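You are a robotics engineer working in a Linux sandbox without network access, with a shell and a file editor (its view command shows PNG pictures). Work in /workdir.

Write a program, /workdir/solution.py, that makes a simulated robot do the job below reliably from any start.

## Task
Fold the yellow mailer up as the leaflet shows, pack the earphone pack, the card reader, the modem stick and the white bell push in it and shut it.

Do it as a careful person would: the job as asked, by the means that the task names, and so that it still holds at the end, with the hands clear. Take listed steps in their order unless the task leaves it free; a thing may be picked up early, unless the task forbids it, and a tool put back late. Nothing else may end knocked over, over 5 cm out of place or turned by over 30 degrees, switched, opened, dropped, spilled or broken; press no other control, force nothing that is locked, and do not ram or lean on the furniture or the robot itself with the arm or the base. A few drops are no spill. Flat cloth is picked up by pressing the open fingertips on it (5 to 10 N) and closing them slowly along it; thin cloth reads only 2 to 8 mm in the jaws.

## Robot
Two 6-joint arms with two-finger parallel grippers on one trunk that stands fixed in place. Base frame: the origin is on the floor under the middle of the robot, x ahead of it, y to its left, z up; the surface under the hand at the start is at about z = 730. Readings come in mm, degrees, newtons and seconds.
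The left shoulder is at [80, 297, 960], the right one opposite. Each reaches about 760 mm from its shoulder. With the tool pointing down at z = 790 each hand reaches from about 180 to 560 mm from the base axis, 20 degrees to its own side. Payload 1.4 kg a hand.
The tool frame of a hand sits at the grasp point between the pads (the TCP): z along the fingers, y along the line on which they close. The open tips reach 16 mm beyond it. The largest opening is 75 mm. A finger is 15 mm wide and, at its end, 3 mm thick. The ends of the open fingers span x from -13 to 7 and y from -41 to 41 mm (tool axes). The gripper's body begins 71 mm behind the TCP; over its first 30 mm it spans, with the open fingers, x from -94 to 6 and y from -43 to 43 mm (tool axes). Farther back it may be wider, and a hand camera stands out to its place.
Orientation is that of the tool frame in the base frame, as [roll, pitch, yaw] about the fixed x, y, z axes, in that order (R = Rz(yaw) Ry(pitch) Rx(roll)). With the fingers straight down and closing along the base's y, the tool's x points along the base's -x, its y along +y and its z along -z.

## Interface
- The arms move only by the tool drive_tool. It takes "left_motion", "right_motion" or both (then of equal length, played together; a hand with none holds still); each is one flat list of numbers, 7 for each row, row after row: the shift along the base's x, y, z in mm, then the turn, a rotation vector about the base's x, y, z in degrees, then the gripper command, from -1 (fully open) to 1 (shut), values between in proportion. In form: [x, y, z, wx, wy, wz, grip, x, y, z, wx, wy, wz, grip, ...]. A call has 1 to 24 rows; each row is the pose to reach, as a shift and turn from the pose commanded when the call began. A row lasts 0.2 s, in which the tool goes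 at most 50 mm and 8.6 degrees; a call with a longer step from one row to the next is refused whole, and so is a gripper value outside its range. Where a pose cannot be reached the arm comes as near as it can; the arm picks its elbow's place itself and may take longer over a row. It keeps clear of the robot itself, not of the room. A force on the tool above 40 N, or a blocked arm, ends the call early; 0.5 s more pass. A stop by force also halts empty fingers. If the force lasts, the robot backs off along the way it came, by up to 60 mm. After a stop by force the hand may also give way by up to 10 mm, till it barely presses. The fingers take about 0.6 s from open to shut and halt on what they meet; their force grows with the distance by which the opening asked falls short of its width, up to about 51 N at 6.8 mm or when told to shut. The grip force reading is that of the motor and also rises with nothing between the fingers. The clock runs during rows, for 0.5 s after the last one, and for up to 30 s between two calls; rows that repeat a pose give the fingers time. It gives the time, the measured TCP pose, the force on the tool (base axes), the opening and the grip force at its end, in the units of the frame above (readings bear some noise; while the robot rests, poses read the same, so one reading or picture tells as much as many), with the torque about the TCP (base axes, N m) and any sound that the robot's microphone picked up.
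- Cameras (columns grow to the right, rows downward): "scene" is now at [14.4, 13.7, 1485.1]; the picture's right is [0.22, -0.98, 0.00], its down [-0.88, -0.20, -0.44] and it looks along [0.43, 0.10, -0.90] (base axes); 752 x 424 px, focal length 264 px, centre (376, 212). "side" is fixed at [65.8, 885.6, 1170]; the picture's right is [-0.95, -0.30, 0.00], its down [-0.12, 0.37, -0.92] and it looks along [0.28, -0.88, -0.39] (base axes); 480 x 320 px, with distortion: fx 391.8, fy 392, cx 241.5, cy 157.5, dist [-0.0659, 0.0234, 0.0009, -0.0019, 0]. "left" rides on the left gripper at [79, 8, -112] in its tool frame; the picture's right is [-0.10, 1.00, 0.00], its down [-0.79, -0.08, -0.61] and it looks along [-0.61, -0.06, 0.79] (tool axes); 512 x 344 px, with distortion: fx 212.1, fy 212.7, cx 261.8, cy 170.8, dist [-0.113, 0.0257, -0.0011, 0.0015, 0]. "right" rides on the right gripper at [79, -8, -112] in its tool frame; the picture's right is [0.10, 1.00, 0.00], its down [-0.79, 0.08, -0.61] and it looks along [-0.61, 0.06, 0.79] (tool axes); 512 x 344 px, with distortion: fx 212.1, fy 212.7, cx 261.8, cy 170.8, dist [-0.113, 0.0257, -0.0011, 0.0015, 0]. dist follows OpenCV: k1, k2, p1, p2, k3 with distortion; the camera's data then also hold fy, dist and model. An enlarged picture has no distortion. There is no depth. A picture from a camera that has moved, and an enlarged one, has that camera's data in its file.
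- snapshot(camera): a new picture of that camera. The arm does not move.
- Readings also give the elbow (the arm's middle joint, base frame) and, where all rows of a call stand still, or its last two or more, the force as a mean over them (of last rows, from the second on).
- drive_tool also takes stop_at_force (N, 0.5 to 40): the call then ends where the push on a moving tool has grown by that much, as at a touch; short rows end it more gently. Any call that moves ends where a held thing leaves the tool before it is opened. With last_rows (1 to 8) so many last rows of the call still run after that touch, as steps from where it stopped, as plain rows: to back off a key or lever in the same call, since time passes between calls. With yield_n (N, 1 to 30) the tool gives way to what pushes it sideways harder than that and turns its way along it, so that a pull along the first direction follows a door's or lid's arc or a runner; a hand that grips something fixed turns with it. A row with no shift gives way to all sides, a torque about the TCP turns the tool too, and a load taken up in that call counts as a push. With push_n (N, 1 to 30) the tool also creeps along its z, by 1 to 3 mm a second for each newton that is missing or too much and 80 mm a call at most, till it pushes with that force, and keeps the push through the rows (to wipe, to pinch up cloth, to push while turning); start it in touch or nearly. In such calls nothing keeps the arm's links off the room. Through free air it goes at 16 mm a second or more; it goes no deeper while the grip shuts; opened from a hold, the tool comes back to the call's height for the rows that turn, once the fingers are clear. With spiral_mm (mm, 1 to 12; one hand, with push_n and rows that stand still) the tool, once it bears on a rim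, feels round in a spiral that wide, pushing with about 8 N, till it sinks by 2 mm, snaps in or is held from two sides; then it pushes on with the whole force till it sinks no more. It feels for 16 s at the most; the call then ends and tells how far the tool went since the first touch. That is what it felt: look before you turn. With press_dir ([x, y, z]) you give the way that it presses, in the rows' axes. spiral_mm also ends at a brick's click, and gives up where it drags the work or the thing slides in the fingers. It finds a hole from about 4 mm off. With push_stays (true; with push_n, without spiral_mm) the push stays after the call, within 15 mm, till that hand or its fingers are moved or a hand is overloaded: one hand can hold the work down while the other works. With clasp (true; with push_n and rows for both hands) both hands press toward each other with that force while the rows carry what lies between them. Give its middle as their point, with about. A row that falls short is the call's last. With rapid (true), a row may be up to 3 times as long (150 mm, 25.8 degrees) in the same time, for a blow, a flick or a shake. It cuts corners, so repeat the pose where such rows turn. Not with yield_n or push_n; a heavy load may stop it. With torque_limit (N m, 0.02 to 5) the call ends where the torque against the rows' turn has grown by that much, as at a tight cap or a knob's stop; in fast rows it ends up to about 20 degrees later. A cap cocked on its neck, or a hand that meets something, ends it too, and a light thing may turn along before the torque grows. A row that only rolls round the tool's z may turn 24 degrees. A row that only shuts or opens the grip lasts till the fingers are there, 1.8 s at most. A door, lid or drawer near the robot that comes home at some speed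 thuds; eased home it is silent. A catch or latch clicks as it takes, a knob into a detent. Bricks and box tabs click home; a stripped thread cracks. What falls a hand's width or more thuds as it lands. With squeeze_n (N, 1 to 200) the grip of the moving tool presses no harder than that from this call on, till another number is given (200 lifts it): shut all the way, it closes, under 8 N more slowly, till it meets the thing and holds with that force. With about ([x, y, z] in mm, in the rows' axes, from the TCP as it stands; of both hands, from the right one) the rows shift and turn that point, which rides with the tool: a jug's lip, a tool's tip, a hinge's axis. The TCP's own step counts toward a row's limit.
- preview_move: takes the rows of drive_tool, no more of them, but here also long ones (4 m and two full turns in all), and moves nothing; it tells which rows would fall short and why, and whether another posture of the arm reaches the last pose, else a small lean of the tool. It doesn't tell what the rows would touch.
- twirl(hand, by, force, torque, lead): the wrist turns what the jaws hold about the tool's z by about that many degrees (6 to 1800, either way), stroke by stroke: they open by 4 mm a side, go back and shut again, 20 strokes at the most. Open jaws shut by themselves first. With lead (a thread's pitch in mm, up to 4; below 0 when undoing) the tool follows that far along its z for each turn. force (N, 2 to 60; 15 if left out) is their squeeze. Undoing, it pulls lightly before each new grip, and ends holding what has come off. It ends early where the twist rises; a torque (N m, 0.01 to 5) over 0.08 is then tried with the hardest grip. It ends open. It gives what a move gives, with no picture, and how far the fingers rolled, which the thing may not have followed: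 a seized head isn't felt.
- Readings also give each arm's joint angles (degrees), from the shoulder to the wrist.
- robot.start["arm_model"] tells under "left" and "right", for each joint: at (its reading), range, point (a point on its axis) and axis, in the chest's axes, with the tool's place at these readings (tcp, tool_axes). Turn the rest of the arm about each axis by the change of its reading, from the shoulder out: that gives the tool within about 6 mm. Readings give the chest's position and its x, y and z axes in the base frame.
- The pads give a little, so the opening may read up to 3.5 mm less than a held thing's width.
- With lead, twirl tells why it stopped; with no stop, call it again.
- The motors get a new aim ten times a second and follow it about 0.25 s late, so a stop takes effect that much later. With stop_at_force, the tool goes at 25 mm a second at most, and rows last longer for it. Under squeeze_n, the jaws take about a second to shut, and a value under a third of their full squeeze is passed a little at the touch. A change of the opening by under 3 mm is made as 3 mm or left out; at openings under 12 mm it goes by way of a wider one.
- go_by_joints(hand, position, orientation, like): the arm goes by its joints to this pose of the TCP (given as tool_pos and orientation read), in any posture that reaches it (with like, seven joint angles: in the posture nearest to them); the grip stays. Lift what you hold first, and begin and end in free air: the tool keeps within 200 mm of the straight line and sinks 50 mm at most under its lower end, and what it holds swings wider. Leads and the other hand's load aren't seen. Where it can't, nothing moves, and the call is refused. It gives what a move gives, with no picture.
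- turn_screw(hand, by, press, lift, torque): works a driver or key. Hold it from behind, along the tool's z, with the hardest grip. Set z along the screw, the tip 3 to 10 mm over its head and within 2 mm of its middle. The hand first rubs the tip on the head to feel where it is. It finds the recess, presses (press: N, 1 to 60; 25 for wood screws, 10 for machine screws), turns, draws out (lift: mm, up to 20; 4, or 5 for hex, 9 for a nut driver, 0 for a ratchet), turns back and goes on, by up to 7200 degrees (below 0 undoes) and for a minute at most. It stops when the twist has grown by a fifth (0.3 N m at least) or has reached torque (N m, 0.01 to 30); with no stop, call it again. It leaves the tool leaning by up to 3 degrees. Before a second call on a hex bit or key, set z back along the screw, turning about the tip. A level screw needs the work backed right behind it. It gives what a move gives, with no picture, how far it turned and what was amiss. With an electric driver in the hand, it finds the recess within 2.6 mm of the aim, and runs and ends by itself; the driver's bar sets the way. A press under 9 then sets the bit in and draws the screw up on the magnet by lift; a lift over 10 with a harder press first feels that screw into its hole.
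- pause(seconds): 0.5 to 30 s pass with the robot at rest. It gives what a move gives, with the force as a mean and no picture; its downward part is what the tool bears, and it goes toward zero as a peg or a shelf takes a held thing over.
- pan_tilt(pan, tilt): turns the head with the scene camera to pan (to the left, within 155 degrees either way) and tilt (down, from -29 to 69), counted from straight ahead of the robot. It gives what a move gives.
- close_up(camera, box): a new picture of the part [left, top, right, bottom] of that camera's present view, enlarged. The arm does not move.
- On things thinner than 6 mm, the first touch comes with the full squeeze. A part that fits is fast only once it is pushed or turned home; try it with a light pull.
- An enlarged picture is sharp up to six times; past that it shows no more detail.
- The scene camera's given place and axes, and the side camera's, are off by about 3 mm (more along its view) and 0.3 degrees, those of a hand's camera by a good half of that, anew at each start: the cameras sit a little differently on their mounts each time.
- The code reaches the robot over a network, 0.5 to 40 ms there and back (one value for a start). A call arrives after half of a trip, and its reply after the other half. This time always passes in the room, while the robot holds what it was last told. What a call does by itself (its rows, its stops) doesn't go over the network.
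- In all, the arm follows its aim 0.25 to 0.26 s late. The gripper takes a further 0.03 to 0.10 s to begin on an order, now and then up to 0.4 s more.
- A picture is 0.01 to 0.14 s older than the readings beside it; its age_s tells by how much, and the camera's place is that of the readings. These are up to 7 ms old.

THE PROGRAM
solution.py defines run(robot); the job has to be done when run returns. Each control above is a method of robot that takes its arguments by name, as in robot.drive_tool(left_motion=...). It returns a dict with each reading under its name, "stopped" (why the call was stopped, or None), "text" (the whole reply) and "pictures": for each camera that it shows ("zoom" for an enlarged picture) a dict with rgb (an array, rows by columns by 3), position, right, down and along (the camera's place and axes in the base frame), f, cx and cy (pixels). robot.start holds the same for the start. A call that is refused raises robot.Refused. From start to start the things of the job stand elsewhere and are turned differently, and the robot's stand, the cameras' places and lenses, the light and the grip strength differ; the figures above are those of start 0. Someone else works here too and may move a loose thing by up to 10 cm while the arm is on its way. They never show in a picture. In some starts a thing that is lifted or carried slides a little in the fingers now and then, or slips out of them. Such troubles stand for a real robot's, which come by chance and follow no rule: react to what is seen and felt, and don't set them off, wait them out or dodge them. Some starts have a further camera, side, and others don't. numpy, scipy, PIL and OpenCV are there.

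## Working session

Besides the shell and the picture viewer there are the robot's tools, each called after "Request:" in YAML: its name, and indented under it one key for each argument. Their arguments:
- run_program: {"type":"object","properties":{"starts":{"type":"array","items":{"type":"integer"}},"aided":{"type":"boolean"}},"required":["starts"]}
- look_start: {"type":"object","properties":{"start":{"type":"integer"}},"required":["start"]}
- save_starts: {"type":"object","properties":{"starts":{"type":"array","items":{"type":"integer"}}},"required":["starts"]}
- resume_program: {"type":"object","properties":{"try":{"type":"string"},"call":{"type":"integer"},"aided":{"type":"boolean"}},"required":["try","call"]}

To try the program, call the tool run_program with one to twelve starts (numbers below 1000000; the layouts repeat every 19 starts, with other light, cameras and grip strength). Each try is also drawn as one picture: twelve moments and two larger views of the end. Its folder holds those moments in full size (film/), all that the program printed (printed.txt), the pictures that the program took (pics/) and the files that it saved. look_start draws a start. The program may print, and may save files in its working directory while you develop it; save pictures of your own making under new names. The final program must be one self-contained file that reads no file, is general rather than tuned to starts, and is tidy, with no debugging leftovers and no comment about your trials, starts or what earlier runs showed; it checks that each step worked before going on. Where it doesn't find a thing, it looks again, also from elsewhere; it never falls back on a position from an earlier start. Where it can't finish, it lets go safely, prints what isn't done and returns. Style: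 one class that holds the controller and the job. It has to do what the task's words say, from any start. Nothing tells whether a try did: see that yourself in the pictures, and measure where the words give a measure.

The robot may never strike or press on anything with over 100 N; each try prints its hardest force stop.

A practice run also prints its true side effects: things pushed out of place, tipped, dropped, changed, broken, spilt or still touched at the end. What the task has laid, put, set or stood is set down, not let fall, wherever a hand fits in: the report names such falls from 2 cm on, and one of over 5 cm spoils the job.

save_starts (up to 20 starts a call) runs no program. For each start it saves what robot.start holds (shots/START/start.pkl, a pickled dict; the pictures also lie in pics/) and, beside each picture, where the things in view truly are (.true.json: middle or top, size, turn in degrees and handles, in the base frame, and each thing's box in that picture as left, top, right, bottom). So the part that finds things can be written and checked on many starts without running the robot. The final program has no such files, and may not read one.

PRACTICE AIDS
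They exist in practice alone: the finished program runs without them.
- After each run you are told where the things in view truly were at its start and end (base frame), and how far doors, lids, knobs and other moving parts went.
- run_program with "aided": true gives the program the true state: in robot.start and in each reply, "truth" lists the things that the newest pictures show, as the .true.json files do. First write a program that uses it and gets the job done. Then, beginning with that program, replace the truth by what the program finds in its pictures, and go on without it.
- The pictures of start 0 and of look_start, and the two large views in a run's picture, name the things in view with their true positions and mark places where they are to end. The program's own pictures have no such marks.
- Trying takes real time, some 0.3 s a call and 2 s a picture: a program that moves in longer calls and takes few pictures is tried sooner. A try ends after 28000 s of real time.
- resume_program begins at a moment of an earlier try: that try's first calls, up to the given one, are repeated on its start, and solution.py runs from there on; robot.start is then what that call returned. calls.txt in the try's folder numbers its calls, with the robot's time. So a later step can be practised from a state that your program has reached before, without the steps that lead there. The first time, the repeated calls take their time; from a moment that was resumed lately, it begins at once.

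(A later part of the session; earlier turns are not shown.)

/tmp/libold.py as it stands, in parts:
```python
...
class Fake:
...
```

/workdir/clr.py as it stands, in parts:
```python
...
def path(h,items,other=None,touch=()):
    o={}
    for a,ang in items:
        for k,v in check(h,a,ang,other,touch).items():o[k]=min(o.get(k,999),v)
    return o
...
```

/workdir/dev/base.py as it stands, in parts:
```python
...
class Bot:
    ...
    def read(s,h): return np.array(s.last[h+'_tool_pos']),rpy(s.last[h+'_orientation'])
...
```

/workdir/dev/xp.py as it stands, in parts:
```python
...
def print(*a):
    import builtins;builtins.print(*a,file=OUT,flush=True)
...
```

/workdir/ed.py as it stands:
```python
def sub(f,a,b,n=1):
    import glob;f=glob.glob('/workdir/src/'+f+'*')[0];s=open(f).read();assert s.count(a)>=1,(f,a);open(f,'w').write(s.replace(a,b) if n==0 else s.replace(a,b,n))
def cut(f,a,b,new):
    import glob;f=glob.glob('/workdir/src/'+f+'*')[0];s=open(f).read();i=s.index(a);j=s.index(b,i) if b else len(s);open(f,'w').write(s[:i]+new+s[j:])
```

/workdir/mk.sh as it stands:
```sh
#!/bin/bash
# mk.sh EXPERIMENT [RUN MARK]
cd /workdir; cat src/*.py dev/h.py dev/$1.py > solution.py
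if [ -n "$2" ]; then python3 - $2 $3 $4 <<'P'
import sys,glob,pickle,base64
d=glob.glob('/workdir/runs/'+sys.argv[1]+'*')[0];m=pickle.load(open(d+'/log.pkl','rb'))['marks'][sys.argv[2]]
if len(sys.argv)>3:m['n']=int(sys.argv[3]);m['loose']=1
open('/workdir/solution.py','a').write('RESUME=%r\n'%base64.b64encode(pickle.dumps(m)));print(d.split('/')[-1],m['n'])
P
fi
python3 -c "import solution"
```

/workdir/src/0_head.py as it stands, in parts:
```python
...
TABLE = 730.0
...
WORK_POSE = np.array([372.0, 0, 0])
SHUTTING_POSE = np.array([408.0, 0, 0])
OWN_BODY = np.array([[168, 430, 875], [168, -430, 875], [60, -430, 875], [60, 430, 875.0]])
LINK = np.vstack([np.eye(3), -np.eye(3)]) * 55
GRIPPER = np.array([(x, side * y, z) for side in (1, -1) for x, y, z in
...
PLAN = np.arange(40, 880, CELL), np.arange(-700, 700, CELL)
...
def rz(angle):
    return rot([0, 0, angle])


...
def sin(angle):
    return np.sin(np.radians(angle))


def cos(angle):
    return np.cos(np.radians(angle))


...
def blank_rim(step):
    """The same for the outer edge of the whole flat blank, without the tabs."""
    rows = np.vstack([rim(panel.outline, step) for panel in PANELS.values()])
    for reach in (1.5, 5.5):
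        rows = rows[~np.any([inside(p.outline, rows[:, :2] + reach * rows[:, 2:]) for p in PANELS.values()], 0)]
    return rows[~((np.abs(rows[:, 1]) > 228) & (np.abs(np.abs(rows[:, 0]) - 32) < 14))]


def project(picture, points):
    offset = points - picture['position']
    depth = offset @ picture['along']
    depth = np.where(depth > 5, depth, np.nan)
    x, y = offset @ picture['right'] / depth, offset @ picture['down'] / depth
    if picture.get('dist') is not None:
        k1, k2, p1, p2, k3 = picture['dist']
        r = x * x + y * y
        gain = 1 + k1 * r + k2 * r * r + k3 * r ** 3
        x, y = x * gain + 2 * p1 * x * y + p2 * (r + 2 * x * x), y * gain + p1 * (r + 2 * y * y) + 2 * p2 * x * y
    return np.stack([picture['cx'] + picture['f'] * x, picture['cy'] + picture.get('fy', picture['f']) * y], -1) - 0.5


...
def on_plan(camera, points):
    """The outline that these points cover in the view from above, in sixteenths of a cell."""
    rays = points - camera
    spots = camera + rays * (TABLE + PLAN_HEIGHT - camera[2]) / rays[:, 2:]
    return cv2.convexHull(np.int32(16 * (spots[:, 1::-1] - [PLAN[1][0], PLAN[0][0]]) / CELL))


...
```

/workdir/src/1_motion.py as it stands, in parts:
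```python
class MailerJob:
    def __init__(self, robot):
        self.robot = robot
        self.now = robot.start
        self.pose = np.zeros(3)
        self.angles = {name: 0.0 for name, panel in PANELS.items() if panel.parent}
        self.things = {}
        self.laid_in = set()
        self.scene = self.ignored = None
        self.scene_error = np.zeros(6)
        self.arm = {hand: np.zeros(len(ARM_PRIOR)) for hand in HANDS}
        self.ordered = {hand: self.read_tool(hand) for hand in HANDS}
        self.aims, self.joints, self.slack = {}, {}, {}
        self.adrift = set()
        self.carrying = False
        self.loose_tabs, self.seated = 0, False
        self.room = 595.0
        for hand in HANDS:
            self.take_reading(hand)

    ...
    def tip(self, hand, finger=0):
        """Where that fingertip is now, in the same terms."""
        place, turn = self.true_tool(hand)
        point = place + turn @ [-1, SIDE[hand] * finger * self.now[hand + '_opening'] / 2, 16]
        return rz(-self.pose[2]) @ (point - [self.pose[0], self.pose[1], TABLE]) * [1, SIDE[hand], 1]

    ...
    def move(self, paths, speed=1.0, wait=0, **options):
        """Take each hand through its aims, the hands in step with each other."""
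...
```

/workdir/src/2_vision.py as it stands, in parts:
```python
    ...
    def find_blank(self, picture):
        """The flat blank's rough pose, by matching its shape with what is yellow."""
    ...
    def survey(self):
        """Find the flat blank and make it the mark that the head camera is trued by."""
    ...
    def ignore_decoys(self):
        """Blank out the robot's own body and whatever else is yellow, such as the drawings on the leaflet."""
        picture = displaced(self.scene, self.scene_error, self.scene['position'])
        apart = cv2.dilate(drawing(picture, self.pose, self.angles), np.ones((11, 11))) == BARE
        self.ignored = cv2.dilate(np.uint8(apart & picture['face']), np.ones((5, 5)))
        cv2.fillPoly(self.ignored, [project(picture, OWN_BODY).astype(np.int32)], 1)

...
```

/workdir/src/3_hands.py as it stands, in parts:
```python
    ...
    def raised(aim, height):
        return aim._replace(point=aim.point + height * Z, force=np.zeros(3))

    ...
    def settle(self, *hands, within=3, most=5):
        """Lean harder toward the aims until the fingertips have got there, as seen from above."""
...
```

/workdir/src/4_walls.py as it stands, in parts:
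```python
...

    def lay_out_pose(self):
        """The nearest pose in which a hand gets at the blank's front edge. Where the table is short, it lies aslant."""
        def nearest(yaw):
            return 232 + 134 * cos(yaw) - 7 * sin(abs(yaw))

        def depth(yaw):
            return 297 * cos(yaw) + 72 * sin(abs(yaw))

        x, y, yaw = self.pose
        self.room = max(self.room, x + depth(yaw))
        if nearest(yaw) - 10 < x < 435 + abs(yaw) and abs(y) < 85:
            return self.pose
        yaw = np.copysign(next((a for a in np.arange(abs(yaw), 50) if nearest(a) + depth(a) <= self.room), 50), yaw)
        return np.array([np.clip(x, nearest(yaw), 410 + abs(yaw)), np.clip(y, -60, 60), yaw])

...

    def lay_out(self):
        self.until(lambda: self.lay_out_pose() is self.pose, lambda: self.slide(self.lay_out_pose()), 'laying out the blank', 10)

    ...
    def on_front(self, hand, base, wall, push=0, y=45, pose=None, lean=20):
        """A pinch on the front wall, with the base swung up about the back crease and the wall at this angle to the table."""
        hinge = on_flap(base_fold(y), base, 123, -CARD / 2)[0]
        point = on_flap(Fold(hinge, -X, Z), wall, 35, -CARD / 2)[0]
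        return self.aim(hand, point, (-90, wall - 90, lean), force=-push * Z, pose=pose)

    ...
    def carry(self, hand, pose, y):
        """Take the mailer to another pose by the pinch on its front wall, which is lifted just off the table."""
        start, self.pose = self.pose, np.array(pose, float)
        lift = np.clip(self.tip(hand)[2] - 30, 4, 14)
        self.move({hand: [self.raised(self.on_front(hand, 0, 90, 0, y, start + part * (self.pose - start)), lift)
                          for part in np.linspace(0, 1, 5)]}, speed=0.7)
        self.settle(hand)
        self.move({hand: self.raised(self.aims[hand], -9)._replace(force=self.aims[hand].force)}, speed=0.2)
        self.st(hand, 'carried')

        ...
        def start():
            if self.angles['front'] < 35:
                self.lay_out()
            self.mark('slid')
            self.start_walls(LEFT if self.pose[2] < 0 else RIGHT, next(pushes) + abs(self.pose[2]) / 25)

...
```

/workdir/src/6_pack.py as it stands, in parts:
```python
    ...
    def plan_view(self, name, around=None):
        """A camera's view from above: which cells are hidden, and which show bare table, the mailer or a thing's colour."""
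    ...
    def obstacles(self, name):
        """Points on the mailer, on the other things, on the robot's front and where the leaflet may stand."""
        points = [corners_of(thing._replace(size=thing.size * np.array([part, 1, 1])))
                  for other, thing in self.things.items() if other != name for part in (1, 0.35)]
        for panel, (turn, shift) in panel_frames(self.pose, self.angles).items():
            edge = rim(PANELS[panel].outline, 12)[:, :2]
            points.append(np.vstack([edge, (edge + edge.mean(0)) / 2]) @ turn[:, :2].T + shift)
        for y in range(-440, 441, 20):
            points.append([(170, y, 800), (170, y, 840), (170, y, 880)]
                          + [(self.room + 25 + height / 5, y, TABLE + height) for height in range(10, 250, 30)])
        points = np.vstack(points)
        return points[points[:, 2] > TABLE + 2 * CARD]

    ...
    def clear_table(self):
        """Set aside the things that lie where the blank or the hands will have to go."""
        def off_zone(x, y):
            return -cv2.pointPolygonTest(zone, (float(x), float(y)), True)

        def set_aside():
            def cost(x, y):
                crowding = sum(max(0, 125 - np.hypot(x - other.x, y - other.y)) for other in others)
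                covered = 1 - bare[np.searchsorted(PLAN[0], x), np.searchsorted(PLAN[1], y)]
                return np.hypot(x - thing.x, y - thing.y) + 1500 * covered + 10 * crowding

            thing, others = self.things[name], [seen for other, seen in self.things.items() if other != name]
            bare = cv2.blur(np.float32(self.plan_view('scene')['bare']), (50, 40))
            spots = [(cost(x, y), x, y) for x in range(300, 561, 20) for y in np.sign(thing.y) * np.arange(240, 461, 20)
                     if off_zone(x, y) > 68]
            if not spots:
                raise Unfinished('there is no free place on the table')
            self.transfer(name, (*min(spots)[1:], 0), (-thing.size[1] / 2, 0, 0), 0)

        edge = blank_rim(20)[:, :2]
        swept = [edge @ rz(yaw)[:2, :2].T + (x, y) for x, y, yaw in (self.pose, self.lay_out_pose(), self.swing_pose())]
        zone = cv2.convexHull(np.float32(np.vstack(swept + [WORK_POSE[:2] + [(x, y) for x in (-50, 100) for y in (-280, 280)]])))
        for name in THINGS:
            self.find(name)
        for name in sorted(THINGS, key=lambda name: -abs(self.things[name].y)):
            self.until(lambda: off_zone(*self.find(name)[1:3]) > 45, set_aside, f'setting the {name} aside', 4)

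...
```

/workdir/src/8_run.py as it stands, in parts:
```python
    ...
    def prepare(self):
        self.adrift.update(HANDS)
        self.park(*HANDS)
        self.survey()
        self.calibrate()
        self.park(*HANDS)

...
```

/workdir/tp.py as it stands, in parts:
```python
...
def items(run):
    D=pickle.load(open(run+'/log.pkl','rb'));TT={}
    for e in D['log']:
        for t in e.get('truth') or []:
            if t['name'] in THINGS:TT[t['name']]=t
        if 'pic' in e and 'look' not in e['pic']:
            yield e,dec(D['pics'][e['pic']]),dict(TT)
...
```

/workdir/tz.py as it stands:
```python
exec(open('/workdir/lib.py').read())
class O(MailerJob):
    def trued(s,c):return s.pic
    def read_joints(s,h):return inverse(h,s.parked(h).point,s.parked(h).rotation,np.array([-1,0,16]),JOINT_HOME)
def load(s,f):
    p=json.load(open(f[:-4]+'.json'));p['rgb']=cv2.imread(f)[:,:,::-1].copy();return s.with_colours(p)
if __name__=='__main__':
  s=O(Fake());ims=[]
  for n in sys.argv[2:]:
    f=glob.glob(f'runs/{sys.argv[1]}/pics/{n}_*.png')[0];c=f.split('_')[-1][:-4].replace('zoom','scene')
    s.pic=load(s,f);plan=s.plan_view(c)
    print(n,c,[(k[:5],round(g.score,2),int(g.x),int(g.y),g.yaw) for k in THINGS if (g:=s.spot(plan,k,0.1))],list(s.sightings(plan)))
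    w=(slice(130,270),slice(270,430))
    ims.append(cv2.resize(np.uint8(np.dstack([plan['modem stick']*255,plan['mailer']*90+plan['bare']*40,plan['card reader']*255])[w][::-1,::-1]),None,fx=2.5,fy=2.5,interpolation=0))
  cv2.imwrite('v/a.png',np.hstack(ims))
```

View /workdir/v/a.png

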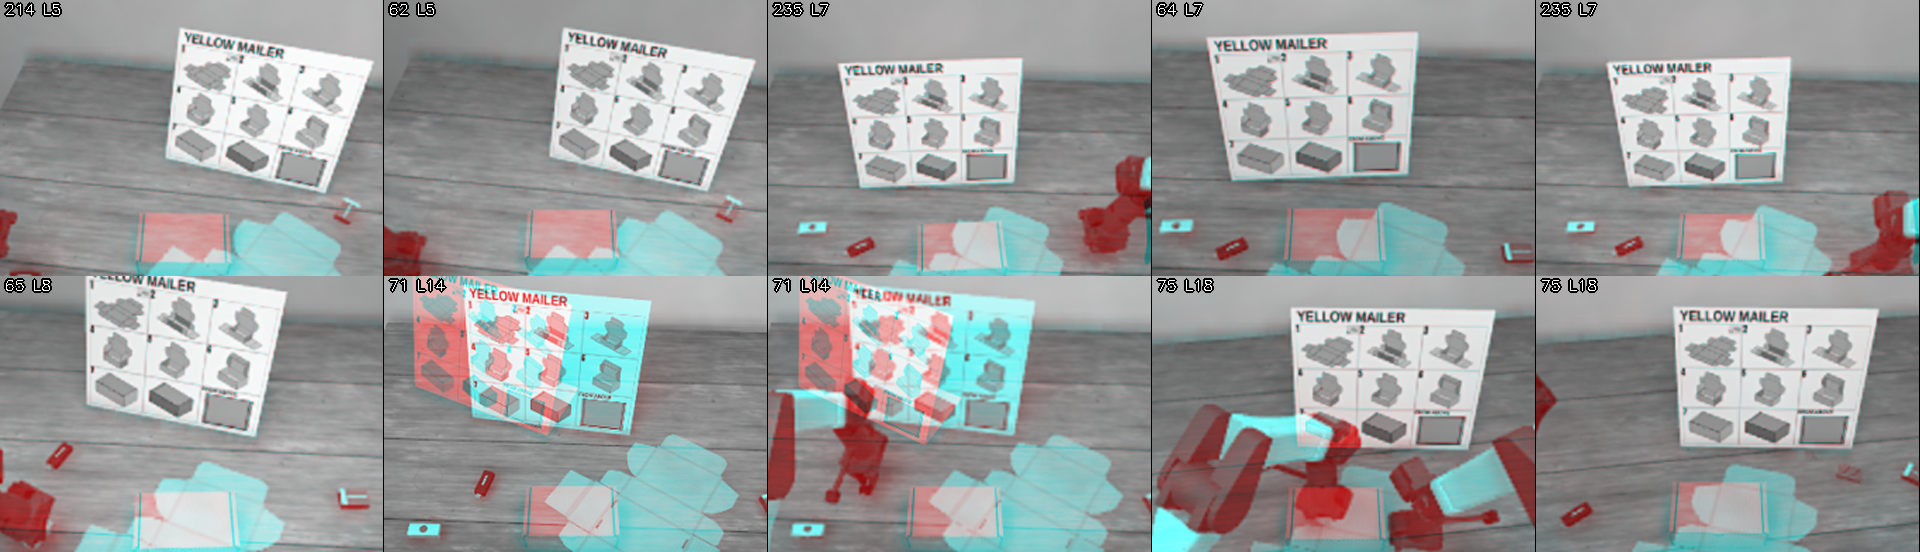

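```bash
cd /workdir && grep -n "room" src/*.py | cut -c1-150; python3 - <<'P'
from ed import *
sub('1','''        self.room = 595.0
''','''        self.room = None
''')
sub('0','''def project(picture, points):''','''def blank_at(pose):
    """Points on the flat blank's edge in the base frame."""
    return BLANK_EDGE @ rz(pose[2])[:, :2].T + [pose[0], pose[1], TABLE]


def project(picture, points):''')
sub('0','''def blank_at(pose):''','''BLANK_EDGE = blank_rim(10)[:, :2]


def blank_at(pose):''')
cut('4','''    def lay_out_pose(self):''','''    def lay_out(self):''','''    def measure_room(self):
        """How far the table is free at each y. The leaflet is the one large thing on it beside the blank."""
        plan, xs = self.plan_view('scene'), PLAN[0][:, None]
        covered = np.uint8(~plan['bare'] & ~plan['hidden'])
        cv2.fillConvexPoly(covered, on_plan(plan['camera'], blank_at(self.pose)), 0, shift=4)
        large = cv2.dilate(cv2.erode(covered, np.ones((31, 31))), np.ones((33, 55))) > 0
        self.room = np.where(large & (xs > LEAST_ROOM), xs, xs[-1]).min(0)

    def farthest(self, y, yaw):
        """The largest x at which the flat blank is clear of the leaflet."""
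        edge = blank_at((0, y, yaw))
        return np.min(np.interp(edge[:, 1], PLAN[1], self.room) - edge[:, 0])

    def lay_out_pose(self):
        """The nearest pose in which a hand gets at the blank's front edge. Where the table is short, it lies aslant."""
        def nearest(yaw):
            return 232 + 134 * cos(yaw) - 7 * sin(abs(yaw))

        x, y, yaw = self.pose
        if nearest(yaw) - 10 < x < 435 + abs(yaw) and abs(y) < 85:
            return self.pose
        y, yaws = np.clip(y, -60, 60), np.linspace(yaw, np.copysign(46, yaw))
        yaw = next((yaw for yaw in yaws if nearest(yaw) <= self.farthest(y, yaw)), yaws[-1])
        return np.array([max(min(x, 410 + abs(yaw), self.farthest(y, yaw) - 8), nearest(yaw)), y, yaw])

    def swing_pose(self, start):
        """A straight pose that the flat blank can be turned into without sweeping against the leaflet."""
        x = min(self.farthest(*part * start[1:]) for part in np.linspace(0, 1, 5))
        return np.array([np.clip(x - 8, 302, WORK_POSE[0]), 0, 0])

''')
sub('4','self.swing_pose()','self.swing_pose(self.pose)')
cut('4','''        """Take the mailer to another pose by the pinch''','''        self.settle(hand)
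''','''        """Take the mailer to another pose by the pinch on its front wall, just off the table. It comes back before it turns."""
        poses, self.pose = np.linspace(self.pose, pose, 5), pose
        poses[1:, 0] = np.minimum(poses[1:, 0], pose[0])
        lift = np.clip(self.tip(hand)[2] - 30, 4, 22)
        self.move({hand: [self.raised(self.on_front(hand, 0, 90, 0, y, each), lift) for each in poses]}, speed=0.7)
''')
sub('0','''SHUTTING_POSE = np.array([408.0, 0, 0])
''','''SHUTTING_POSE = np.array([408.0, 0, 0])
LEAST_ROOM = 595
''')
sub('6','''        for y in range(-440, 441, 20):
''','''        for y, x in zip(PLAN[1][::10], self.room[::10]):
''')
sub('6','(self.room + 25 + height / 5, y,','(x + 12 + height / 5, y,')
cut('6','''        edge = blank_rim(20)[:, :2]
        swept''','''        zone = ''','''        laid_out = self.lay_out_pose()
        straight = self.swing_pose(laid_out)
        swept = [blank_at(pose)[:, :2] for pose in (self.pose, laid_out, (straight[0], *0.75 * laid_out[1:]), straight)]
''')
sub('6','where the leaflet may stand','on the leaflet')
sub('8','''        self.survey()
''','''        self.survey()
        self.measure_room()
''')
P
grep -n "self.pose *[+-]=\|self.pose\[.*\] *[+-]\?= " src/*.py; sed -n '/def obstacles/,/def grip_on/p' src/6_pack.py
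cat > lf2.py <<'P'
exec(open('/workdir/tz.py').read().split("if __name__")[0])
import collections
s=O(Fake());R=collections.defaultdict(list);seen=set()
for d in sorted([d for k in sys.argv[1:] for d in glob.glob('runs/'+k+'*')],key=lambda d:int(d.split('start')[1])%19):
    k=int(d.split('start')[1]);fs=sorted(glob.glob(d+'/pics/*_scene.png'))
    if k in seen or len(fs)<2 or int(os.path.basename(fs[1])[:3])>7:continue
    s.pic=s.scene=load(s,fs[1]);s.pose=s.find_blank(s.pic)
    if s.pose is None:continue
    seen.add(k);s.measure_room();l=s.lay_out_pose()
    R[k%19].append((k,s.pose,l is not s.pose,l,s.swing_pose(l)[0],s.room[300:400].min()))
for L,r in R.items():
    print('L%d'%L,r[0][1],' '.join('%d:%d/%s/%d'%(k,m,'%d,%d'%(l[0],l[2]) if sl else '-',sw) for k,p,sl,l,sw,m in r))
P
python3 lf2.py 05 06 07 08
```

```text
src/1_motion.py:17:        self.room = 595.0
src/4_walls.py:36:        self.room = max(self.room, x + depth(yaw))
src/4_walls.py:39:        yaw = np.copysign(next((a for a in np.arange(abs(yaw), 50) if nearest(a) + depth(a) <= self.room), 50), yaw)
src/4_walls.py:43:        return np.clip(self.room - 300, 302, WORK_POSE[0]), 0, 0
src/6_pack.py:121:                          + [(self.room + 25 + height / 5, y, TABLE + height) for height in range(10, 250, 30)])
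src/6_pack.py:264:        """Lay a thing in its place in the box. One that has slipped in there stays if it leaves room for the rest."""
src/6_pack.py:303:        """Pack the things one by one, and see at the end that each is still in and leaves room for the lid's wings."""
src/8_run.py:11:        return [('finding the mailer', self.prepare), ('making room', self.clear_table),
    def obstacles(self, name):
        """Points on the mailer, on the other things, on the robot's front and on the leaflet."""
        points = [corners_of(thing._replace(size=thing.size * np.array([part, 1, 1])))
                  for other, thing in self.things.items() if other != name for part in (1, 0.35)]
        for panel, (turn, shift) in panel_frames(self.pose, self.angles).items():
            edge = rim(PANELS[panel].outline, 12)[:, :2]
            points.append(np.vstack([edge, (edge + edge.mean(0)) / 2]) @ turn[:, :2].T + shift)
        for y, x in zip(PLAN[1][::10], self.room[::10]):
            points.append([(170, y, 800), (170, y, 840), (170, y, 880)]
                          + [(x + 12 + height / 5, y, TABLE + height) for height in range(10, 250, 30)])
        points = np.vstack(points)
        return points[points[:, 2] > TABLE + 2 * CARD]

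    def grip_on(self, hand, thing, angles, opening):
L0 [355. 100. -24.] 19:660/355,-24/358 0:648/351,-24/348 76:652/351,-24/350 38:650/351,-24/348 209:656/351,-24/355
L1 [360. -60.   6.] 20:684/-/372 39:686/-/372 77:680/-/368 210:690/-/372
L2 [395. -30.  12.] 21:690/-/372 78:674/-/370 211:684/-/372
L3 [340.  70.  15.] 22:670/359,15/357 79:672/359,15/359 212:662/357,17/349
L4 [410. -75.  -6.] 4:720/-/372 80:724/-/372 213:708/-/372
L5 [ 240. -110.  -39.] 5:630/329,-40/318 43:640/331,-39/329 62:630/329,-40/318 214:622/326,-42/311
L6 [395. -10.  -3.] 6:694/-/372 82:682/-/371 215:692/-/372
L7 [235. -45. -24.] 7:596/330,-39/302 26:596/328,-41/302 45:596/329,-40/302 64:596/329,-40/302 235:598/331,-39/302 216:602/334,-37/302
L8 [280.  10. -24.] 27:664/351,-24/358 65:652/351,-24/346 217:662/351,-24/356
L9 [325.  45. -15.] 28:626/343,-30/317 85:620/340,-32/309 47:616/339,-33/307 218:612/338,-34/303
L10 [385. -30.   6.] 29:654/-/351 86:658/-/355 48:654/-/351 200:646/-/342
L11 [315. 155. -12.] 11:698/361,-12/372 30:704/361,-12/372 49:704/361,-12/372 68:698/361,-12/372 201:710/361,-12/372
L12 [415.  60.  18.] 31:778/-/372 50:774/-/372 69:782/-/372 202:776/-/372
L13 [455. -25.  27.] 13:762/-/372 32:760/-/372 70:754/-/372 51:756/-/372 203:752/-/372
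L14 [ 385. -150.  -33.] 33:672/375,-33/358 71:676/379,-33/363 204:680/383,-33/368
L15 [390. -75.   6.] 34:720/-/372 15:722/-/372 53:718/-/372 91:710/-/372 205:724/-/372
L16 [370.  20. -33.] 35:722/-/372 54:734/-/372 73:736/-/372 206:734/-/372
L17 [305. -35.   0.] 17:630/340,32/318 36:638/344,30/325 93:644/346,28/331 207:628/339,33/316
L18 [260. -25. -12.] 37:612/331,-39/302 75:614/333,-37/303 56:618/334,-36/305 208:608/331,-39/302
```

```bash
cd /workdir && python3 - <<'P'
from ed import *
sub('4','''        if nearest(yaw) - 10 < x < 435 + abs(yaw) and abs(y) < 85:''','''        if nearest(yaw) - 10 < x < min(435 + abs(yaw), self.farthest(y, yaw) + 35) and abs(y) < 85:''')
P
python3 lf2.py 07 08 | grep -E "^L(2|4|6|10|13) "; ./mk.sh s1
```

```text
L2 [385. -25.  12.] 78:674/-/370 211:684/-/372
L4 [415. -70.  -6.] 80:724/-/372 213:708/-/372
L6 [380.  -5.  -3.] 82:682/-/371 215:692/-/372
L10 [390. -30.   6.] 86:658/-/355 48:654/-/351 200:646/-/342
L13 [450. -25.  27.] 70:754/-/372 51:756/-/372 203:752/-/372
```

Request:
run_program:
  starts: [71,204,64,62,65,218,93,208,212,68,76,200]
  aided: true

```text
start 71: the program ran to its end; ended at 839 s after 579 calls; force stops 0; side effects: none; picture: runs/086_start71/film.png
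truly, at the start (base frame, mm): yellow mailer middle [384.0, -153.0, 731.0], turned -124.0 degrees; earphone pack middle [453.0, -464.0, 738.0], turned -166.0 degrees; yellow mailer inside top [388.0, -155.0, 733.0], turned -124.0 degrees; card reader middle [362.0, -412.0, 738.0], turned -163.0 degrees; modem stick middle [512.0, 214.0, 738.0], turned 164.0 degrees; white bell push middle [391.0, 333.0, 739.0], turned -91.0 degrees; yellow mailer right outer wall middle [311.0, -260.0, 731.0], turned to 0.0 degrees (shut 90.0, open 0.0); yellow mailer right wall top middle [291.0, -289.0, 731.0], turned to 0.0 degrees (shut 90.0, open 0.0); yellow mailer right inner wall middle [272.0, -317.0, 731.0], turned to 0.0 degrees (shut 90.0, open 0.0); yellow mailer right front ear middle [240.0, -202.0, 731.0], turned to -0.0 degrees (shut 90.0, open 0.0); yellow mailer right back ear middle [391.0, -306.0, 731.0], turned to 0.0 degrees (shut 90.0, open 0.0); yellow mailer front wall middle [308.0, -100.0, 731.0], turned to 0.0 degrees (shut 90.0, open 0.0); yellow mailer back wall middle [461.0, -205.0, 731.0], turned to -0.0 degrees (shut 90.0, open 0.0); yellow mailer right lid wing middle [475.0, -349.0, 731.0], turned to 0.0 degrees (shut 90.0, open 0.0); yellow mailer lid middle [537.0, -257.0, 731.0], turned to -0.0 degrees (shut 90.0, open 0.0); yellow mailer left outer wall middle [458.0, -45.0, 731.0], turned to 0.0 degrees (shut 90.0, open 0.0)
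truly, at the end (base frame, mm): yellow mailer middle [413.0, 12.0, 731.0], turned -92.0 degrees; earphone pack middle [405.0, -25.0, 741.0], turned -92.0 degrees; yellow mailer inside top [417.0, 12.0, 733.0], turned -92.0 degrees; card reader middle [409.0, 50.0, 741.0], turned 88.0 degrees; modem stick middle [451.0, 58.0, 741.0], turned 98.0 degrees; white bell push middle [451.0, -31.0, 742.0], turned -92.0 degrees; yellow mailer left wall top middle [416.0, 107.0, 795.0], turned to 88.5 degrees (shut 90.0, open 0.0); yellow mailer left front ear middle [382.0, 108.0, 762.0], turned to 89.5 degrees (shut 90.0, open 0.0); yellow mailer left outer wall middle [416.0, 111.0, 763.0], turned to 89.6 degrees (shut 90.0, open 0.0); yellow mailer right wall top middle [410.0, -83.0, 795.0], turned to 89.4 degrees (shut 90.0, open 0.0); yellow mailer left inner wall middle [416.0, 103.0, 764.0], turned to 90.8 degrees (shut 90.0, open 0.0); yellow mailer left lid wing middle [416.0, 97.0, 769.0], turned to 95.8 degrees (shut 90.0, open 0.0); yellow mailer right outer wall middle [410.0, -86.0, 763.0], turned to 89.6 degrees (shut 90.0, open 0.0); yellow mailer left back ear middle [450.0, 106.0, 761.0], turned to 89.6 degrees (shut 90.0, open 0.0); yellow mailer right inner wall middle [410.0, -79.0, 764.0], turned to 89.9 degrees (shut 90.0, open 0.0); yellow mailer right lid wing middle [411.0, -73.0, 769.0], turned to 95.5 degrees (shut 90.0, open 0.0)
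truly, parts that move: yellow mailer right outer wall turns from 90 (shut) to 0 (open) degrees: 0 at the start, 0 to 90.5 on the way, 89.6 at the end; yellow mailer right wall top turns from 90 (shut) to 0 (open) degrees: 0 at the start, -0.2 to 89.5 on the way, 89.4 at the end; yellow mailer right inner wall turns from 90 (shut) to 0 (open) degrees: 0 at the start, -0.1 to 99.3 on the way, 89.9 at the end; yellow mailer right front ear turns from 90 (shut) to 0 (open) degrees: -0 at the start, -5.1 to 160.6 on the way, 89.8 at the end; yellow mailer right back ear turns from 90 (shut) to 0 (open) degrees: 0 at the start, -3.1 to 160.7 on the way, 89.5 at the end; yellow mailer front wall turns from 90 (shut) to 0 (open) degrees: 0 at the start, -0.4 to 137.2 on the way, 89.2 at the end; yellow mailer back wall turns from 90 (shut) to 0 (open) degrees: -0 at the start, -0 to 91.2 on the way, 91.2 at the end; yellow mailer right lid wing turns from 90 (shut) to 0 (open) degrees: 0 at the start, 0 to 162 on the way, 95.5 at the end

start 204: the program ran to its end; ended at 731 s after 508 calls; force stops 0; side effects: none; picture: runs/086_start204/film.png
truly, at the start (base frame, mm): yellow mailer middle [384.0, -153.0, 731.0], turned -124.0 degrees; earphone pack middle [453.0, -464.0, 738.0], turned -166.0 degrees; yellow mailer inside top [388.0, -155.0, 733.0], turned -124.0 degrees; card reader middle [362.0, -412.0, 738.0], turned -163.0 degrees; modem stick middle [512.0, 214.0, 738.0], turned 164.0 degrees; white bell push middle [391.0, 333.0, 739.0], turned -91.0 degrees; yellow mailer right back ear middle [391.0, -306.0, 731.0], turned to 0.0 degrees (shut 90.0, open 0.0); yellow mailer right outer wall middle [311.0, -260.0, 731.0],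 turned to 0.0 degrees (shut 90.0, open 0.0); yellow mailer right wall top middle [291.0, -289.0, 731.0], turned to 0.0 degrees (shut 90.0, open 0.0); yellow mailer right inner wall middle [272.0, -317.0, 731.0], turned to 0.0 degrees (shut 90.0, open 0.0); yellow mailer right lid wing middle [475.0, -349.0, 731.0], turned to 0.0 degrees (shut 90.0, open 0.0); yellow mailer back wall middle [461.0, -205.0, 731.0], turned to -0.0 degrees (shut 90.0, open 0.0); yellow mailer right front ear middle [240.0, -202.0, 731.0], turned to -0.0 degrees (shut 90.0, open 0.0); yellow mailer lid middle [537.0, -257.0, 731.0], turned to -0.0 degrees (shut 90.0, open 0.0); yellow mailer front wall middle [308.0, -100.0, 731.0], turned to 0.0 degrees (shut 90.0, open 0.0); yellow mailer tuck flap middle [609.0, -306.0, 731.0], turned to -0.0 degrees (shut 90.0, open 0.0)
truly, at the end (base frame, mm): yellow mailer middle [408.0, -2.0, 731.0], turned -91.0 degrees; earphone pack middle [400.0, -39.0, 741.0], turned -91.0 degrees; yellow mailer inside top [412.0, -2.0, 733.0], turned -91.0 degrees; card reader middle [402.0, 35.0, 741.0], turned 89.0 degrees; modem stick middle [445.0, 48.0, 741.0], turned 102.0 degrees; white bell push middle [447.0, -47.0, 742.0], turned -90.0 degrees; yellow mailer right wall top middle [407.0, -97.0, 795.0], turned to 89.6 degrees (shut 90.0, open 0.0); yellow mailer right front ear middle [373.0, -97.0, 762.0], turned to 89.5 degrees (shut 90.0, open 0.0); yellow mailer left wall top middle [409.0, 93.0, 795.0], turned to 88.6 degrees (shut 90.0, open 0.0); yellow mailer left front ear middle [374.0, 94.0, 762.0], turned to 89.5 degrees (shut 90.0, open 0.0); yellow mailer right outer wall middle [407.0, -100.0, 763.0], turned to 89.6 degrees (shut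 90.0, open 0.0); yellow mailer right inner wall middle [407.0, -93.0, 764.0], turned to 89.7 degrees (shut 90.0, open 0.0); yellow mailer left outer wall middle [409.0, 97.0, 763.0], turned to 89.6 degrees (shut 90.0, open 0.0); yellow mailer right lid wing middle [407.0, -86.0, 769.0], turned to 95.8 degrees (shut 90.0, open 0.0); yellow mailer left inner wall middle [409.0, 90.0, 764.0], turned to 90.7 degrees (shut 90.0, open 0.0); yellow mailer left lid wing middle [409.0, 83.0, 769.0], turned to 95.1 degrees (shut 90.0, open 0.0)
truly, parts that move: yellow mailer right back ear turns from 90 (shut) to 0 (open) degrees: 0 at the start, -2.8 to 159 on the way, 89.5 at the end; yellow mailer right outer wall turns from 90 (shut) to 0 (open) degrees: 0 at the start, 0 to 90.5 on the way, 89.6 at the end; yellow mailer right wall top turns from 90 (shut) to 0 (open) degrees: 0 at the start, -0.2 to 89.7 on the way, 89.6 at the end; yellow mailer right inner wall turns from 90 (shut) to 0 (open) degrees: 0 at the start, 0 to 102.2 on the way, 89.7 at the end; yellow mailer right lid wing turns from 90 (shut) to 0 (open) degrees: 0 at the start, 0 to 163 on the way, 95.8 at the end; yellow mailer back wall turns from 90 (shut) to 0 (open) degrees: -0 at the start, -0 to 91.2 on the way, 91.2 at the end; yellow mailer right front ear turns from 90 (shut) to 0 (open) degrees: -0 at the start, -5.4 to 160.8 on the way, 89.5 at the end; yellow mailer lid turns from 90 (shut) to 0 (open) degrees: -0 at the start, -4.8 to 91 on the way, 91 at the end

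start 64: the program ran to its end; ended at 939 s after 661 calls; force stops 0; side effects: none; picture: runs/086_start64/film.png
truly, at the start (base frame, mm): yellow mailer middle [236.0, -48.0, 731.0], turned -115.0 degrees; earphone pack middle [321.0, -312.0, 738.0], turned -74.0 degrees; yellow mailer inside top [240.0, -50.0, 733.0], turned -115.0 degrees; card reader middle [200.0, -342.0, 738.0], turned -95.0 degrees; modem stick middle [410.0, 236.0, 738.0], turned 118.0 degrees; white bell push middle [465.0, 358.0, 739.0], turned 92.0 degrees; yellow mailer right lid wing middle [359.0, -225.0, 731.0], turned to 0.0 degrees (shut 90.0, open 0.0); yellow mailer right back ear middle [269.0, -197.0, 731.0], turned to 0.0 degrees (shut 90.0, open 0.0); yellow mailer lid middle [404.0, -125.0, 731.0], turned to -0.0 degrees (shut 90.0, open 0.0); yellow mailer back wall middle [321.0, -87.0, 731.0], turned to -0.0 degrees (shut 90.0, open 0.0); yellow mailer tuck flap middle [484.0, -161.0, 731.0], turned to -0.0 degrees (shut 90.0, open 0.0); yellow mailer right outer wall middle [182.0, -166.0, 731.0], turned to 0.0 degrees (shut 90.0, open 0.0); yellow mailer right wall top middle [168.0, -198.0, 731.0], turned to 0.0 degrees (shut 90.0, open 0.0); yellow mailer right inner wall middle [154.0, -229.0, 731.0], turned to 0.0 degrees (shut 90.0, open 0.0); yellow mailer left lid wing middle [451.0, -25.0, 731.0], turned to 0.0 degrees (shut 90.0, open 0.0); yellow mailer left back ear middle [371.0, 25.0, 731.0], turned to 0.0 degrees (shut 90.0, open 0.0)
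truly, at the end (base frame, mm): yellow mailer middle [410.0, 9.0, 731.0], turned -91.0 degrees; earphone pack middle [403.0, -28.0, 741.0], turned 90.0 degrees; yellow mailer inside top [414.0, 9.0, 733.0], turned -91.0 degrees; card reader middle [404.0, 42.0, 741.0], turned -91.0 degrees; modem stick middle [447.0, 57.0, 741.0], turned 99.0 degrees; white bell push middle [449.0, -36.0, 742.0], turned 87.0 degrees; yellow mailer left wall top middle [411.0, 104.0, 795.0], turned to 89.0 degrees (shut 90.0, open 0.0); yellow mailer left front ear middle [376.0, 104.0, 762.0], turned to 89.5 degrees (shut 90.0, open 0.0); yellow mailer left outer wall middle [411.0, 107.0, 763.0], turned to 89.6 degrees (shut 90.0, open 0.0); yellow mailer right wall top middle [409.0, -87.0, 795.0], turned to 88.3 degrees (shut 90.0, open 0.0); yellow mailer right front ear middle [374.0, -86.0, 762.0], turned to 89.5 degrees (shut 90.0, open 0.0); yellow mailer left inner wall middle [411.0, 100.0, 764.0], turned to 90.4 degrees (shut 90.0, open 0.0); yellow mailer left lid wing middle [411.0, 94.0, 769.0], turned to 95.2 degrees (shut 90.0, open 0.0); yellow mailer right outer wall middle [409.0, -90.0, 763.0], turned to 89.6 degrees (shut 90.0, open 0.0); yellow mailer left back ear middle [444.0, 103.0, 761.0], turned to 89.6 degrees (shut 90.0, open 0.0); yellow mailer right inner wall middle [409.0, -83.0, 764.0], turned to 91.0 degrees (shut 90.0, open 0.0)
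truly, parts that move: yellow mailer right lid wing turns from 90 (shut) to 0 (open) degrees: 0 at the start, 0 to 160.1 on the way, 94.5 at the end; yellow mailer right back ear turns from 90 (shut) to 0 (open) degrees: 0 at the start, -0.8 to 159.8 on the way, 89.5 at the end; yellow mailer lid turns from 90 (shut) to 0 (open) degrees: -0 at the start, -4.7 to 91 on the way, 91 at the end; yellow mailer back wall turns from 90 (shut) to 0 (open) degrees: -0 at the start, -0 to 91.2 on the way, 91.2 at the end; yellow mailer tuck flap turns from 90 (shut) to 0 (open) degrees: -0 at the start, -1.4 to 119.9 on the way, 88.6 at the end; yellow mailer right outer wall turns from 90 (shut) to 0 (open) degrees: 0 at the start, 0 to 90.6 on the way, 89.6 at the end; yellow mailer right wall top turns from 90 (shut) to 0 (open) degrees: 0 at the start, -0.2 to 89.4 on the way, 88.3 at the end; yellow mailer right inner wall turns from 90 (shut) to 0 (open) degrees: 0 at the start, 0 to 110 on the way, 91 at the end

start 62: the program ran to its end; ended at 792 s after 622 calls; force stops 0; side effects: none; picture: runs/086_start62/film.png
truly, at the start (base frame, mm): yellow mailer middle [239.0, -113.0, 731.0], turned -128.0 degrees; earphone pack middle [518.0, -387.0, 738.0], turned 145.0 degrees; yellow mailer inside top [242.0, -115.0, 733.0], turned -128.0 degrees; card reader middle [185.0, -451.0, 738.0], turned 27.0 degrees; modem stick middle [391.0, 305.0, 738.0], turned -120.0 degrees; white bell push middle [287.0, 239.0, 739.0], turned -66.0 degrees; yellow mailer right lid wing middle [317.0, -314.0, 731.0], turned to 0.0 degrees (shut 90.0, open 0.0); yellow mailer right back ear middle [236.0, -266.0, 731.0], turned to 0.0 degrees (shut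 90.0, open 0.0); yellow mailer back wall middle [312.0, -171.0, 731.0], turned to -0.0 degrees (shut 90.0, open 0.0); yellow mailer lid middle [384.0, -227.0, 731.0], turned to -0.0 degrees (shut 90.0, open 0.0); yellow mailer right outer wall middle [159.0, -215.0, 731.0], turned to 0.0 degrees (shut 90.0, open 0.0); yellow mailer left front ear middle [243.0, 40.0, 731.0], turned to -0.0 degrees (shut 90.0, open 0.0); yellow mailer left outer wall middle [320.0, -11.0, 731.0], turned to 0.0 degrees (shut 90.0, open 0.0); yellow mailer right wall top middle [137.0, -243.0, 731.0], turned to 0.0 degrees (shut 90.0, open 0.0); yellow mailer left wall top middle [341.0, 17.0, 731.0], turned to 0.0 degrees (shut 90.0, open 0.0); yellow mailer tuck flap middle [453.0, -281.0, 731.0], turned to -0.0 degrees (shut 90.0, open 0.0)
truly, at the end (base frame, mm): yellow mailer middle [414.0, -2.0, 731.0], turned -90.0 degrees; earphone pack middle [518.0, -387.0, 738.0], turned 145.0 degrees; yellow mailer inside top [418.0, -2.0, 733.0], turned -90.0 degrees; card reader middle [185.0, -451.0, 738.0], turned 27.0 degrees; modem stick middle [452.0, 44.0, 741.0], turned 93.0 degrees; white bell push middle [452.0, -45.0, 742.0], turned -88.0 degrees; yellow mailer right lid wing middle [475.0, -113.0, 855.0], turned to 1.4 degrees (shut 90.0, open 0.0); yellow mailer right wall top middle [414.0, -98.0, 795.0], turned to 89.9 degrees (shut 90.0, open 0.0); yellow mailer left lid wing middle [475.0, 108.0, 855.0], turned to 1.3 degrees (shut 90.0, open 0.0); yellow mailer left wall top middle [414.0, 93.0, 795.0], turned to 88.9 degrees (shut 90.0, open 0.0); yellow mailer left front ear middle [380.0, 93.0, 762.0], turned to 89.5 degrees (shut 90.0, open 0.0); yellow mailer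 right outer wall middle [414.0, -101.0, 763.0], turned to 89.6 degrees (shut 90.0, open 0.0); yellow mailer left outer wall middle [414.0, 96.0, 763.0], turned to 89.6 degrees (shut 90.0, open 0.0); yellow mailer right inner wall middle [414.0, -94.0, 764.0], turned to 89.4 degrees (shut 90.0, open 0.0); yellow mailer left inner wall middle [414.0, 89.0, 764.0], turned to 90.4 degrees (shut 90.0, open 0.0); yellow mailer right back ear middle [448.0, -97.0, 762.0], turned to 89.9 degrees (shut 90.0, open 0.0)
truly, parts that move: yellow mailer right lid wing turns from 90 (shut) to 0 (open) degrees: 0 at the start, 0 to 2 on the way, 1.4 at the end; yellow mailer right back ear turns from 90 (shut) to 0 (open) degrees: 0 at the start, -2.2 to 162.3 on the way, 89.9 at the end; yellow mailer back wall turns from 90 (shut) to 0 (open) degrees: -0 at the start, -0 to 89.5 on the way, 89.5 at the end; yellow mailer lid turns from 90 (shut) to 0 (open) degrees: -0 at the start, -1.6 to 9.3 on the way, 0.6 at the end; yellow mailer right outer wall turns from 90 (shut) to 0 (open) degrees: 0 at the start, -0.1 to 90.6 on the way, 89.6 at the end; yellow mailer left front ear turns from 90 (shut) to 0 (open) degrees: -0 at the start, -6.3 to 158.4 on the way, 89.5 at the end; yellow mailer left outer wall turns from 90 (shut) to 0 (open) degrees: 0 at the start, -0.4 to 90.5 on the way, 89.6 at the end; yellow mailer right wall top turns from 90 (shut) to 0 (open) degrees: 0 at the start, -1.2 to 89.9 on the way, 89.9 at the end

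start 65: the program ran to its end; ended at 763 s after 521 calls; force stops 0; side effects: none; picture: runs/086_start65/film.png
truly, at the start (base frame, mm): yellow mailer middle [277.0, 9.0, 731.0], turned -113.0 degrees; earphone pack middle [411.0, -306.0, 738.0], turned -142.0 degrees; yellow mailer inside top [280.0, 8.0, 733.0], turned -113.0 degrees; card reader middle [295.0, -327.0, 738.0], turned -126.0 degrees; modem stick middle [587.0, 292.0, 738.0], turned 151.0 degrees; white bell push middle [393.0, 301.0, 739.0], turned 152.0 degrees; yellow mailer left outer wall middle [328.0, 129.0, 731.0], turned to 0.0 degrees (shut 90.0, open 0.0); yellow mailer right back ear middle [313.0, -139.0, 731.0], turned to 0.0 degrees (shut 90.0, open 0.0); yellow mailer left wall top middle [342.0, 161.0, 731.0], turned to 0.0 degrees (shut 90.0, open 0.0); yellow mailer right outer wall middle [226.0, -110.0, 731.0], turned to 0.0 degrees (shut 90.0, open 0.0); yellow mailer left front ear middle [241.0, 158.0, 731.0], turned to -0.0 degrees (shut 90.0, open 0.0); yellow mailer back wall middle [362.0, -28.0, 731.0], turned to -0.0 degrees (shut 90.0, open 0.0); yellow mailer left inner wall middle [355.0, 192.0, 731.0], turned to 0.0 degrees (shut 90.0, open 0.0); yellow mailer left back ear middle [409.0, 86.0, 731.0], turned to 0.0 degrees (shut 90.0, open 0.0); yellow mailer right lid wing middle [404.0, -165.0, 731.0], turned to 0.0 degrees (shut 90.0, open 0.0); yellow mailer right wall top middle [212.0, -142.0, 731.0], turned to 0.0 degrees (shut 90.0, open 0.0)
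truly, at the end (base frame, mm): yellow mailer middle [406.0, 9.0, 731.0], turned -90.0 degrees; earphone pack middle [399.0, -25.0, 741.0], turned -90.0 degrees; yellow mailer inside top [410.0, 9.0, 733.0], turned -90.0 degrees; card reader middle [400.0, 46.0, 741.0], turned -91.0 degrees; modem stick middle [448.0, 51.0, 741.0], turned 95.0 degrees; white bell push middle [445.0, -34.0, 742.0], turned 86.0 degrees; yellow mailer left wall top middle [407.0, 105.0, 795.0], turned to 88.6 degrees (shut 90.0, open 0.0); yellow mailer left front ear middle [372.0, 105.0, 762.0], turned to 89.5 degrees (shut 90.0, open 0.0); yellow mailer left outer wall middle [407.0, 108.0, 763.0], turned to 89.6 degrees (shut 90.0, open 0.0); yellow mailer left inner wall middle [407.0, 101.0, 764.0], turned to 90.7 degrees (shut 90.0, open 0.0); yellow mailer right wall top middle [406.0, -86.0, 795.0], turned to 87.8 degrees (shut 90.0, open 0.0); yellow mailer left lid wing middle [407.0, 94.0, 769.0], turned to 95.4 degrees (shut 90.0, open 0.0); yellow mailer right front ear middle [371.0, -86.0, 762.0], turned to 89.5 degrees (shut 90.0, open 0.0); yellow mailer left back ear middle [440.0, 104.0, 761.0], turned to 89.6 degrees (shut 90.0, open 0.0); yellow mailer right outer wall middle [406.0, -89.0, 763.0], turned to 89.6 degrees (shut 90.0, open 0.0); yellow mailer right inner wall middle [406.0, -82.0, 764.0], turned to 91.6 degrees (shut 90.0, open 0.0)
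truly, parts that move: yellow mailer left outer wall turns from 90 (shut) to 0 (open) degrees: 0 at the start, -0.1 to 91.4 on the way, 89.6 at the end; yellow mailer right back ear turns from 90 (shut) to 0 (open) degrees: 0 at the start, -2.9 to 158.1 on the way, 89.5 at the end; yellow mailer left wall top turns from 90 (shut) to 0 (open) degrees: 0 at the start, -0.2 to 89.6 on the way, 88.6 at the end; yellow mailer right outer wall turns from 90 (shut) to 0 (open) degrees: 0 at the start, 0 to 90.5 on the way, 89.6 at the end; yellow mailer left front ear turns from 90 (shut) to 0 (open) degrees: -0 at the start, -6.4 to 157.9 on the way, 89.5 at the end; yellow mailer back wall turns from 90 (shut) to 0 (open) degrees: -0 at the start, -0 to 91.2 on the way, 91.2 at the end; yellow mailer left inner wall turns from 90 (shut) to 0 (open) degrees: 0 at the start, 0 to 111.2 on the way, 90.7 at the end; yellow mailer left back ear turns from 90 (shut) to 0 (open) degrees: 0 at the start, -1.2 to 150.9 on the way, 89.6 at the end

start 218: the program ran to its end; ended at 838 s after 575 calls; force stops 0; side effects: none; picture: runs/086_start218/film.png
truly, at the start (base frame, mm): yellow mailer middle [321.0, 44.0, 731.0], turned -105.0 degrees; earphone pack middle [381.0, -282.0, 738.0], turned -31.0 degrees; yellow mailer inside top [325.0, 43.0, 733.0], turned -105.0 degrees; card reader middle [554.0, -252.0, 738.0], turned 88.0 degrees; modem stick middle [501.0, 260.0, 738.0], turned -19.0 degrees; white bell push middle [260.0, 365.0, 739.0], turned 4.0 degrees; yellow mailer left front ear middle [265.0, 186.0, 731.0], turned to -0.0 degrees (shut 90.0, open 0.0); yellow mailer left outer wall middle [355.0, 169.0, 731.0], turned to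 0.0 degrees (shut 90.0, open 0.0); yellow mailer left wall top middle [364.0, 203.0, 731.0], turned to 0.0 degrees (shut 90.0, open 0.0); yellow mailer front wall middle [232.0, 68.0, 731.0], turned to 0.0 degrees (shut 90.0, open 0.0); yellow mailer left inner wall middle [373.0, 236.0, 731.0], turned to 0.0 degrees (shut 90.0, open 0.0); yellow mailer left back ear middle [442.0, 138.0, 731.0], turned to 0.0 degrees (shut 90.0, open 0.0); yellow mailer back wall middle [411.0, 20.0, 731.0], turned to -0.0 degrees (shut 90.0, open 0.0); yellow mailer right front ear middle [200.0, -50.0, 731.0], turned to -0.0 degrees (shut 90.0, open 0.0); yellow mailer right outer wall middle [287.0, -81.0, 731.0], turned to 0.0 degrees (shut 90.0, open 0.0); yellow mailer left lid wing middle [529.0, 102.0, 731.0], turned to 0.0 degrees (shut 90.0, open 0.0)
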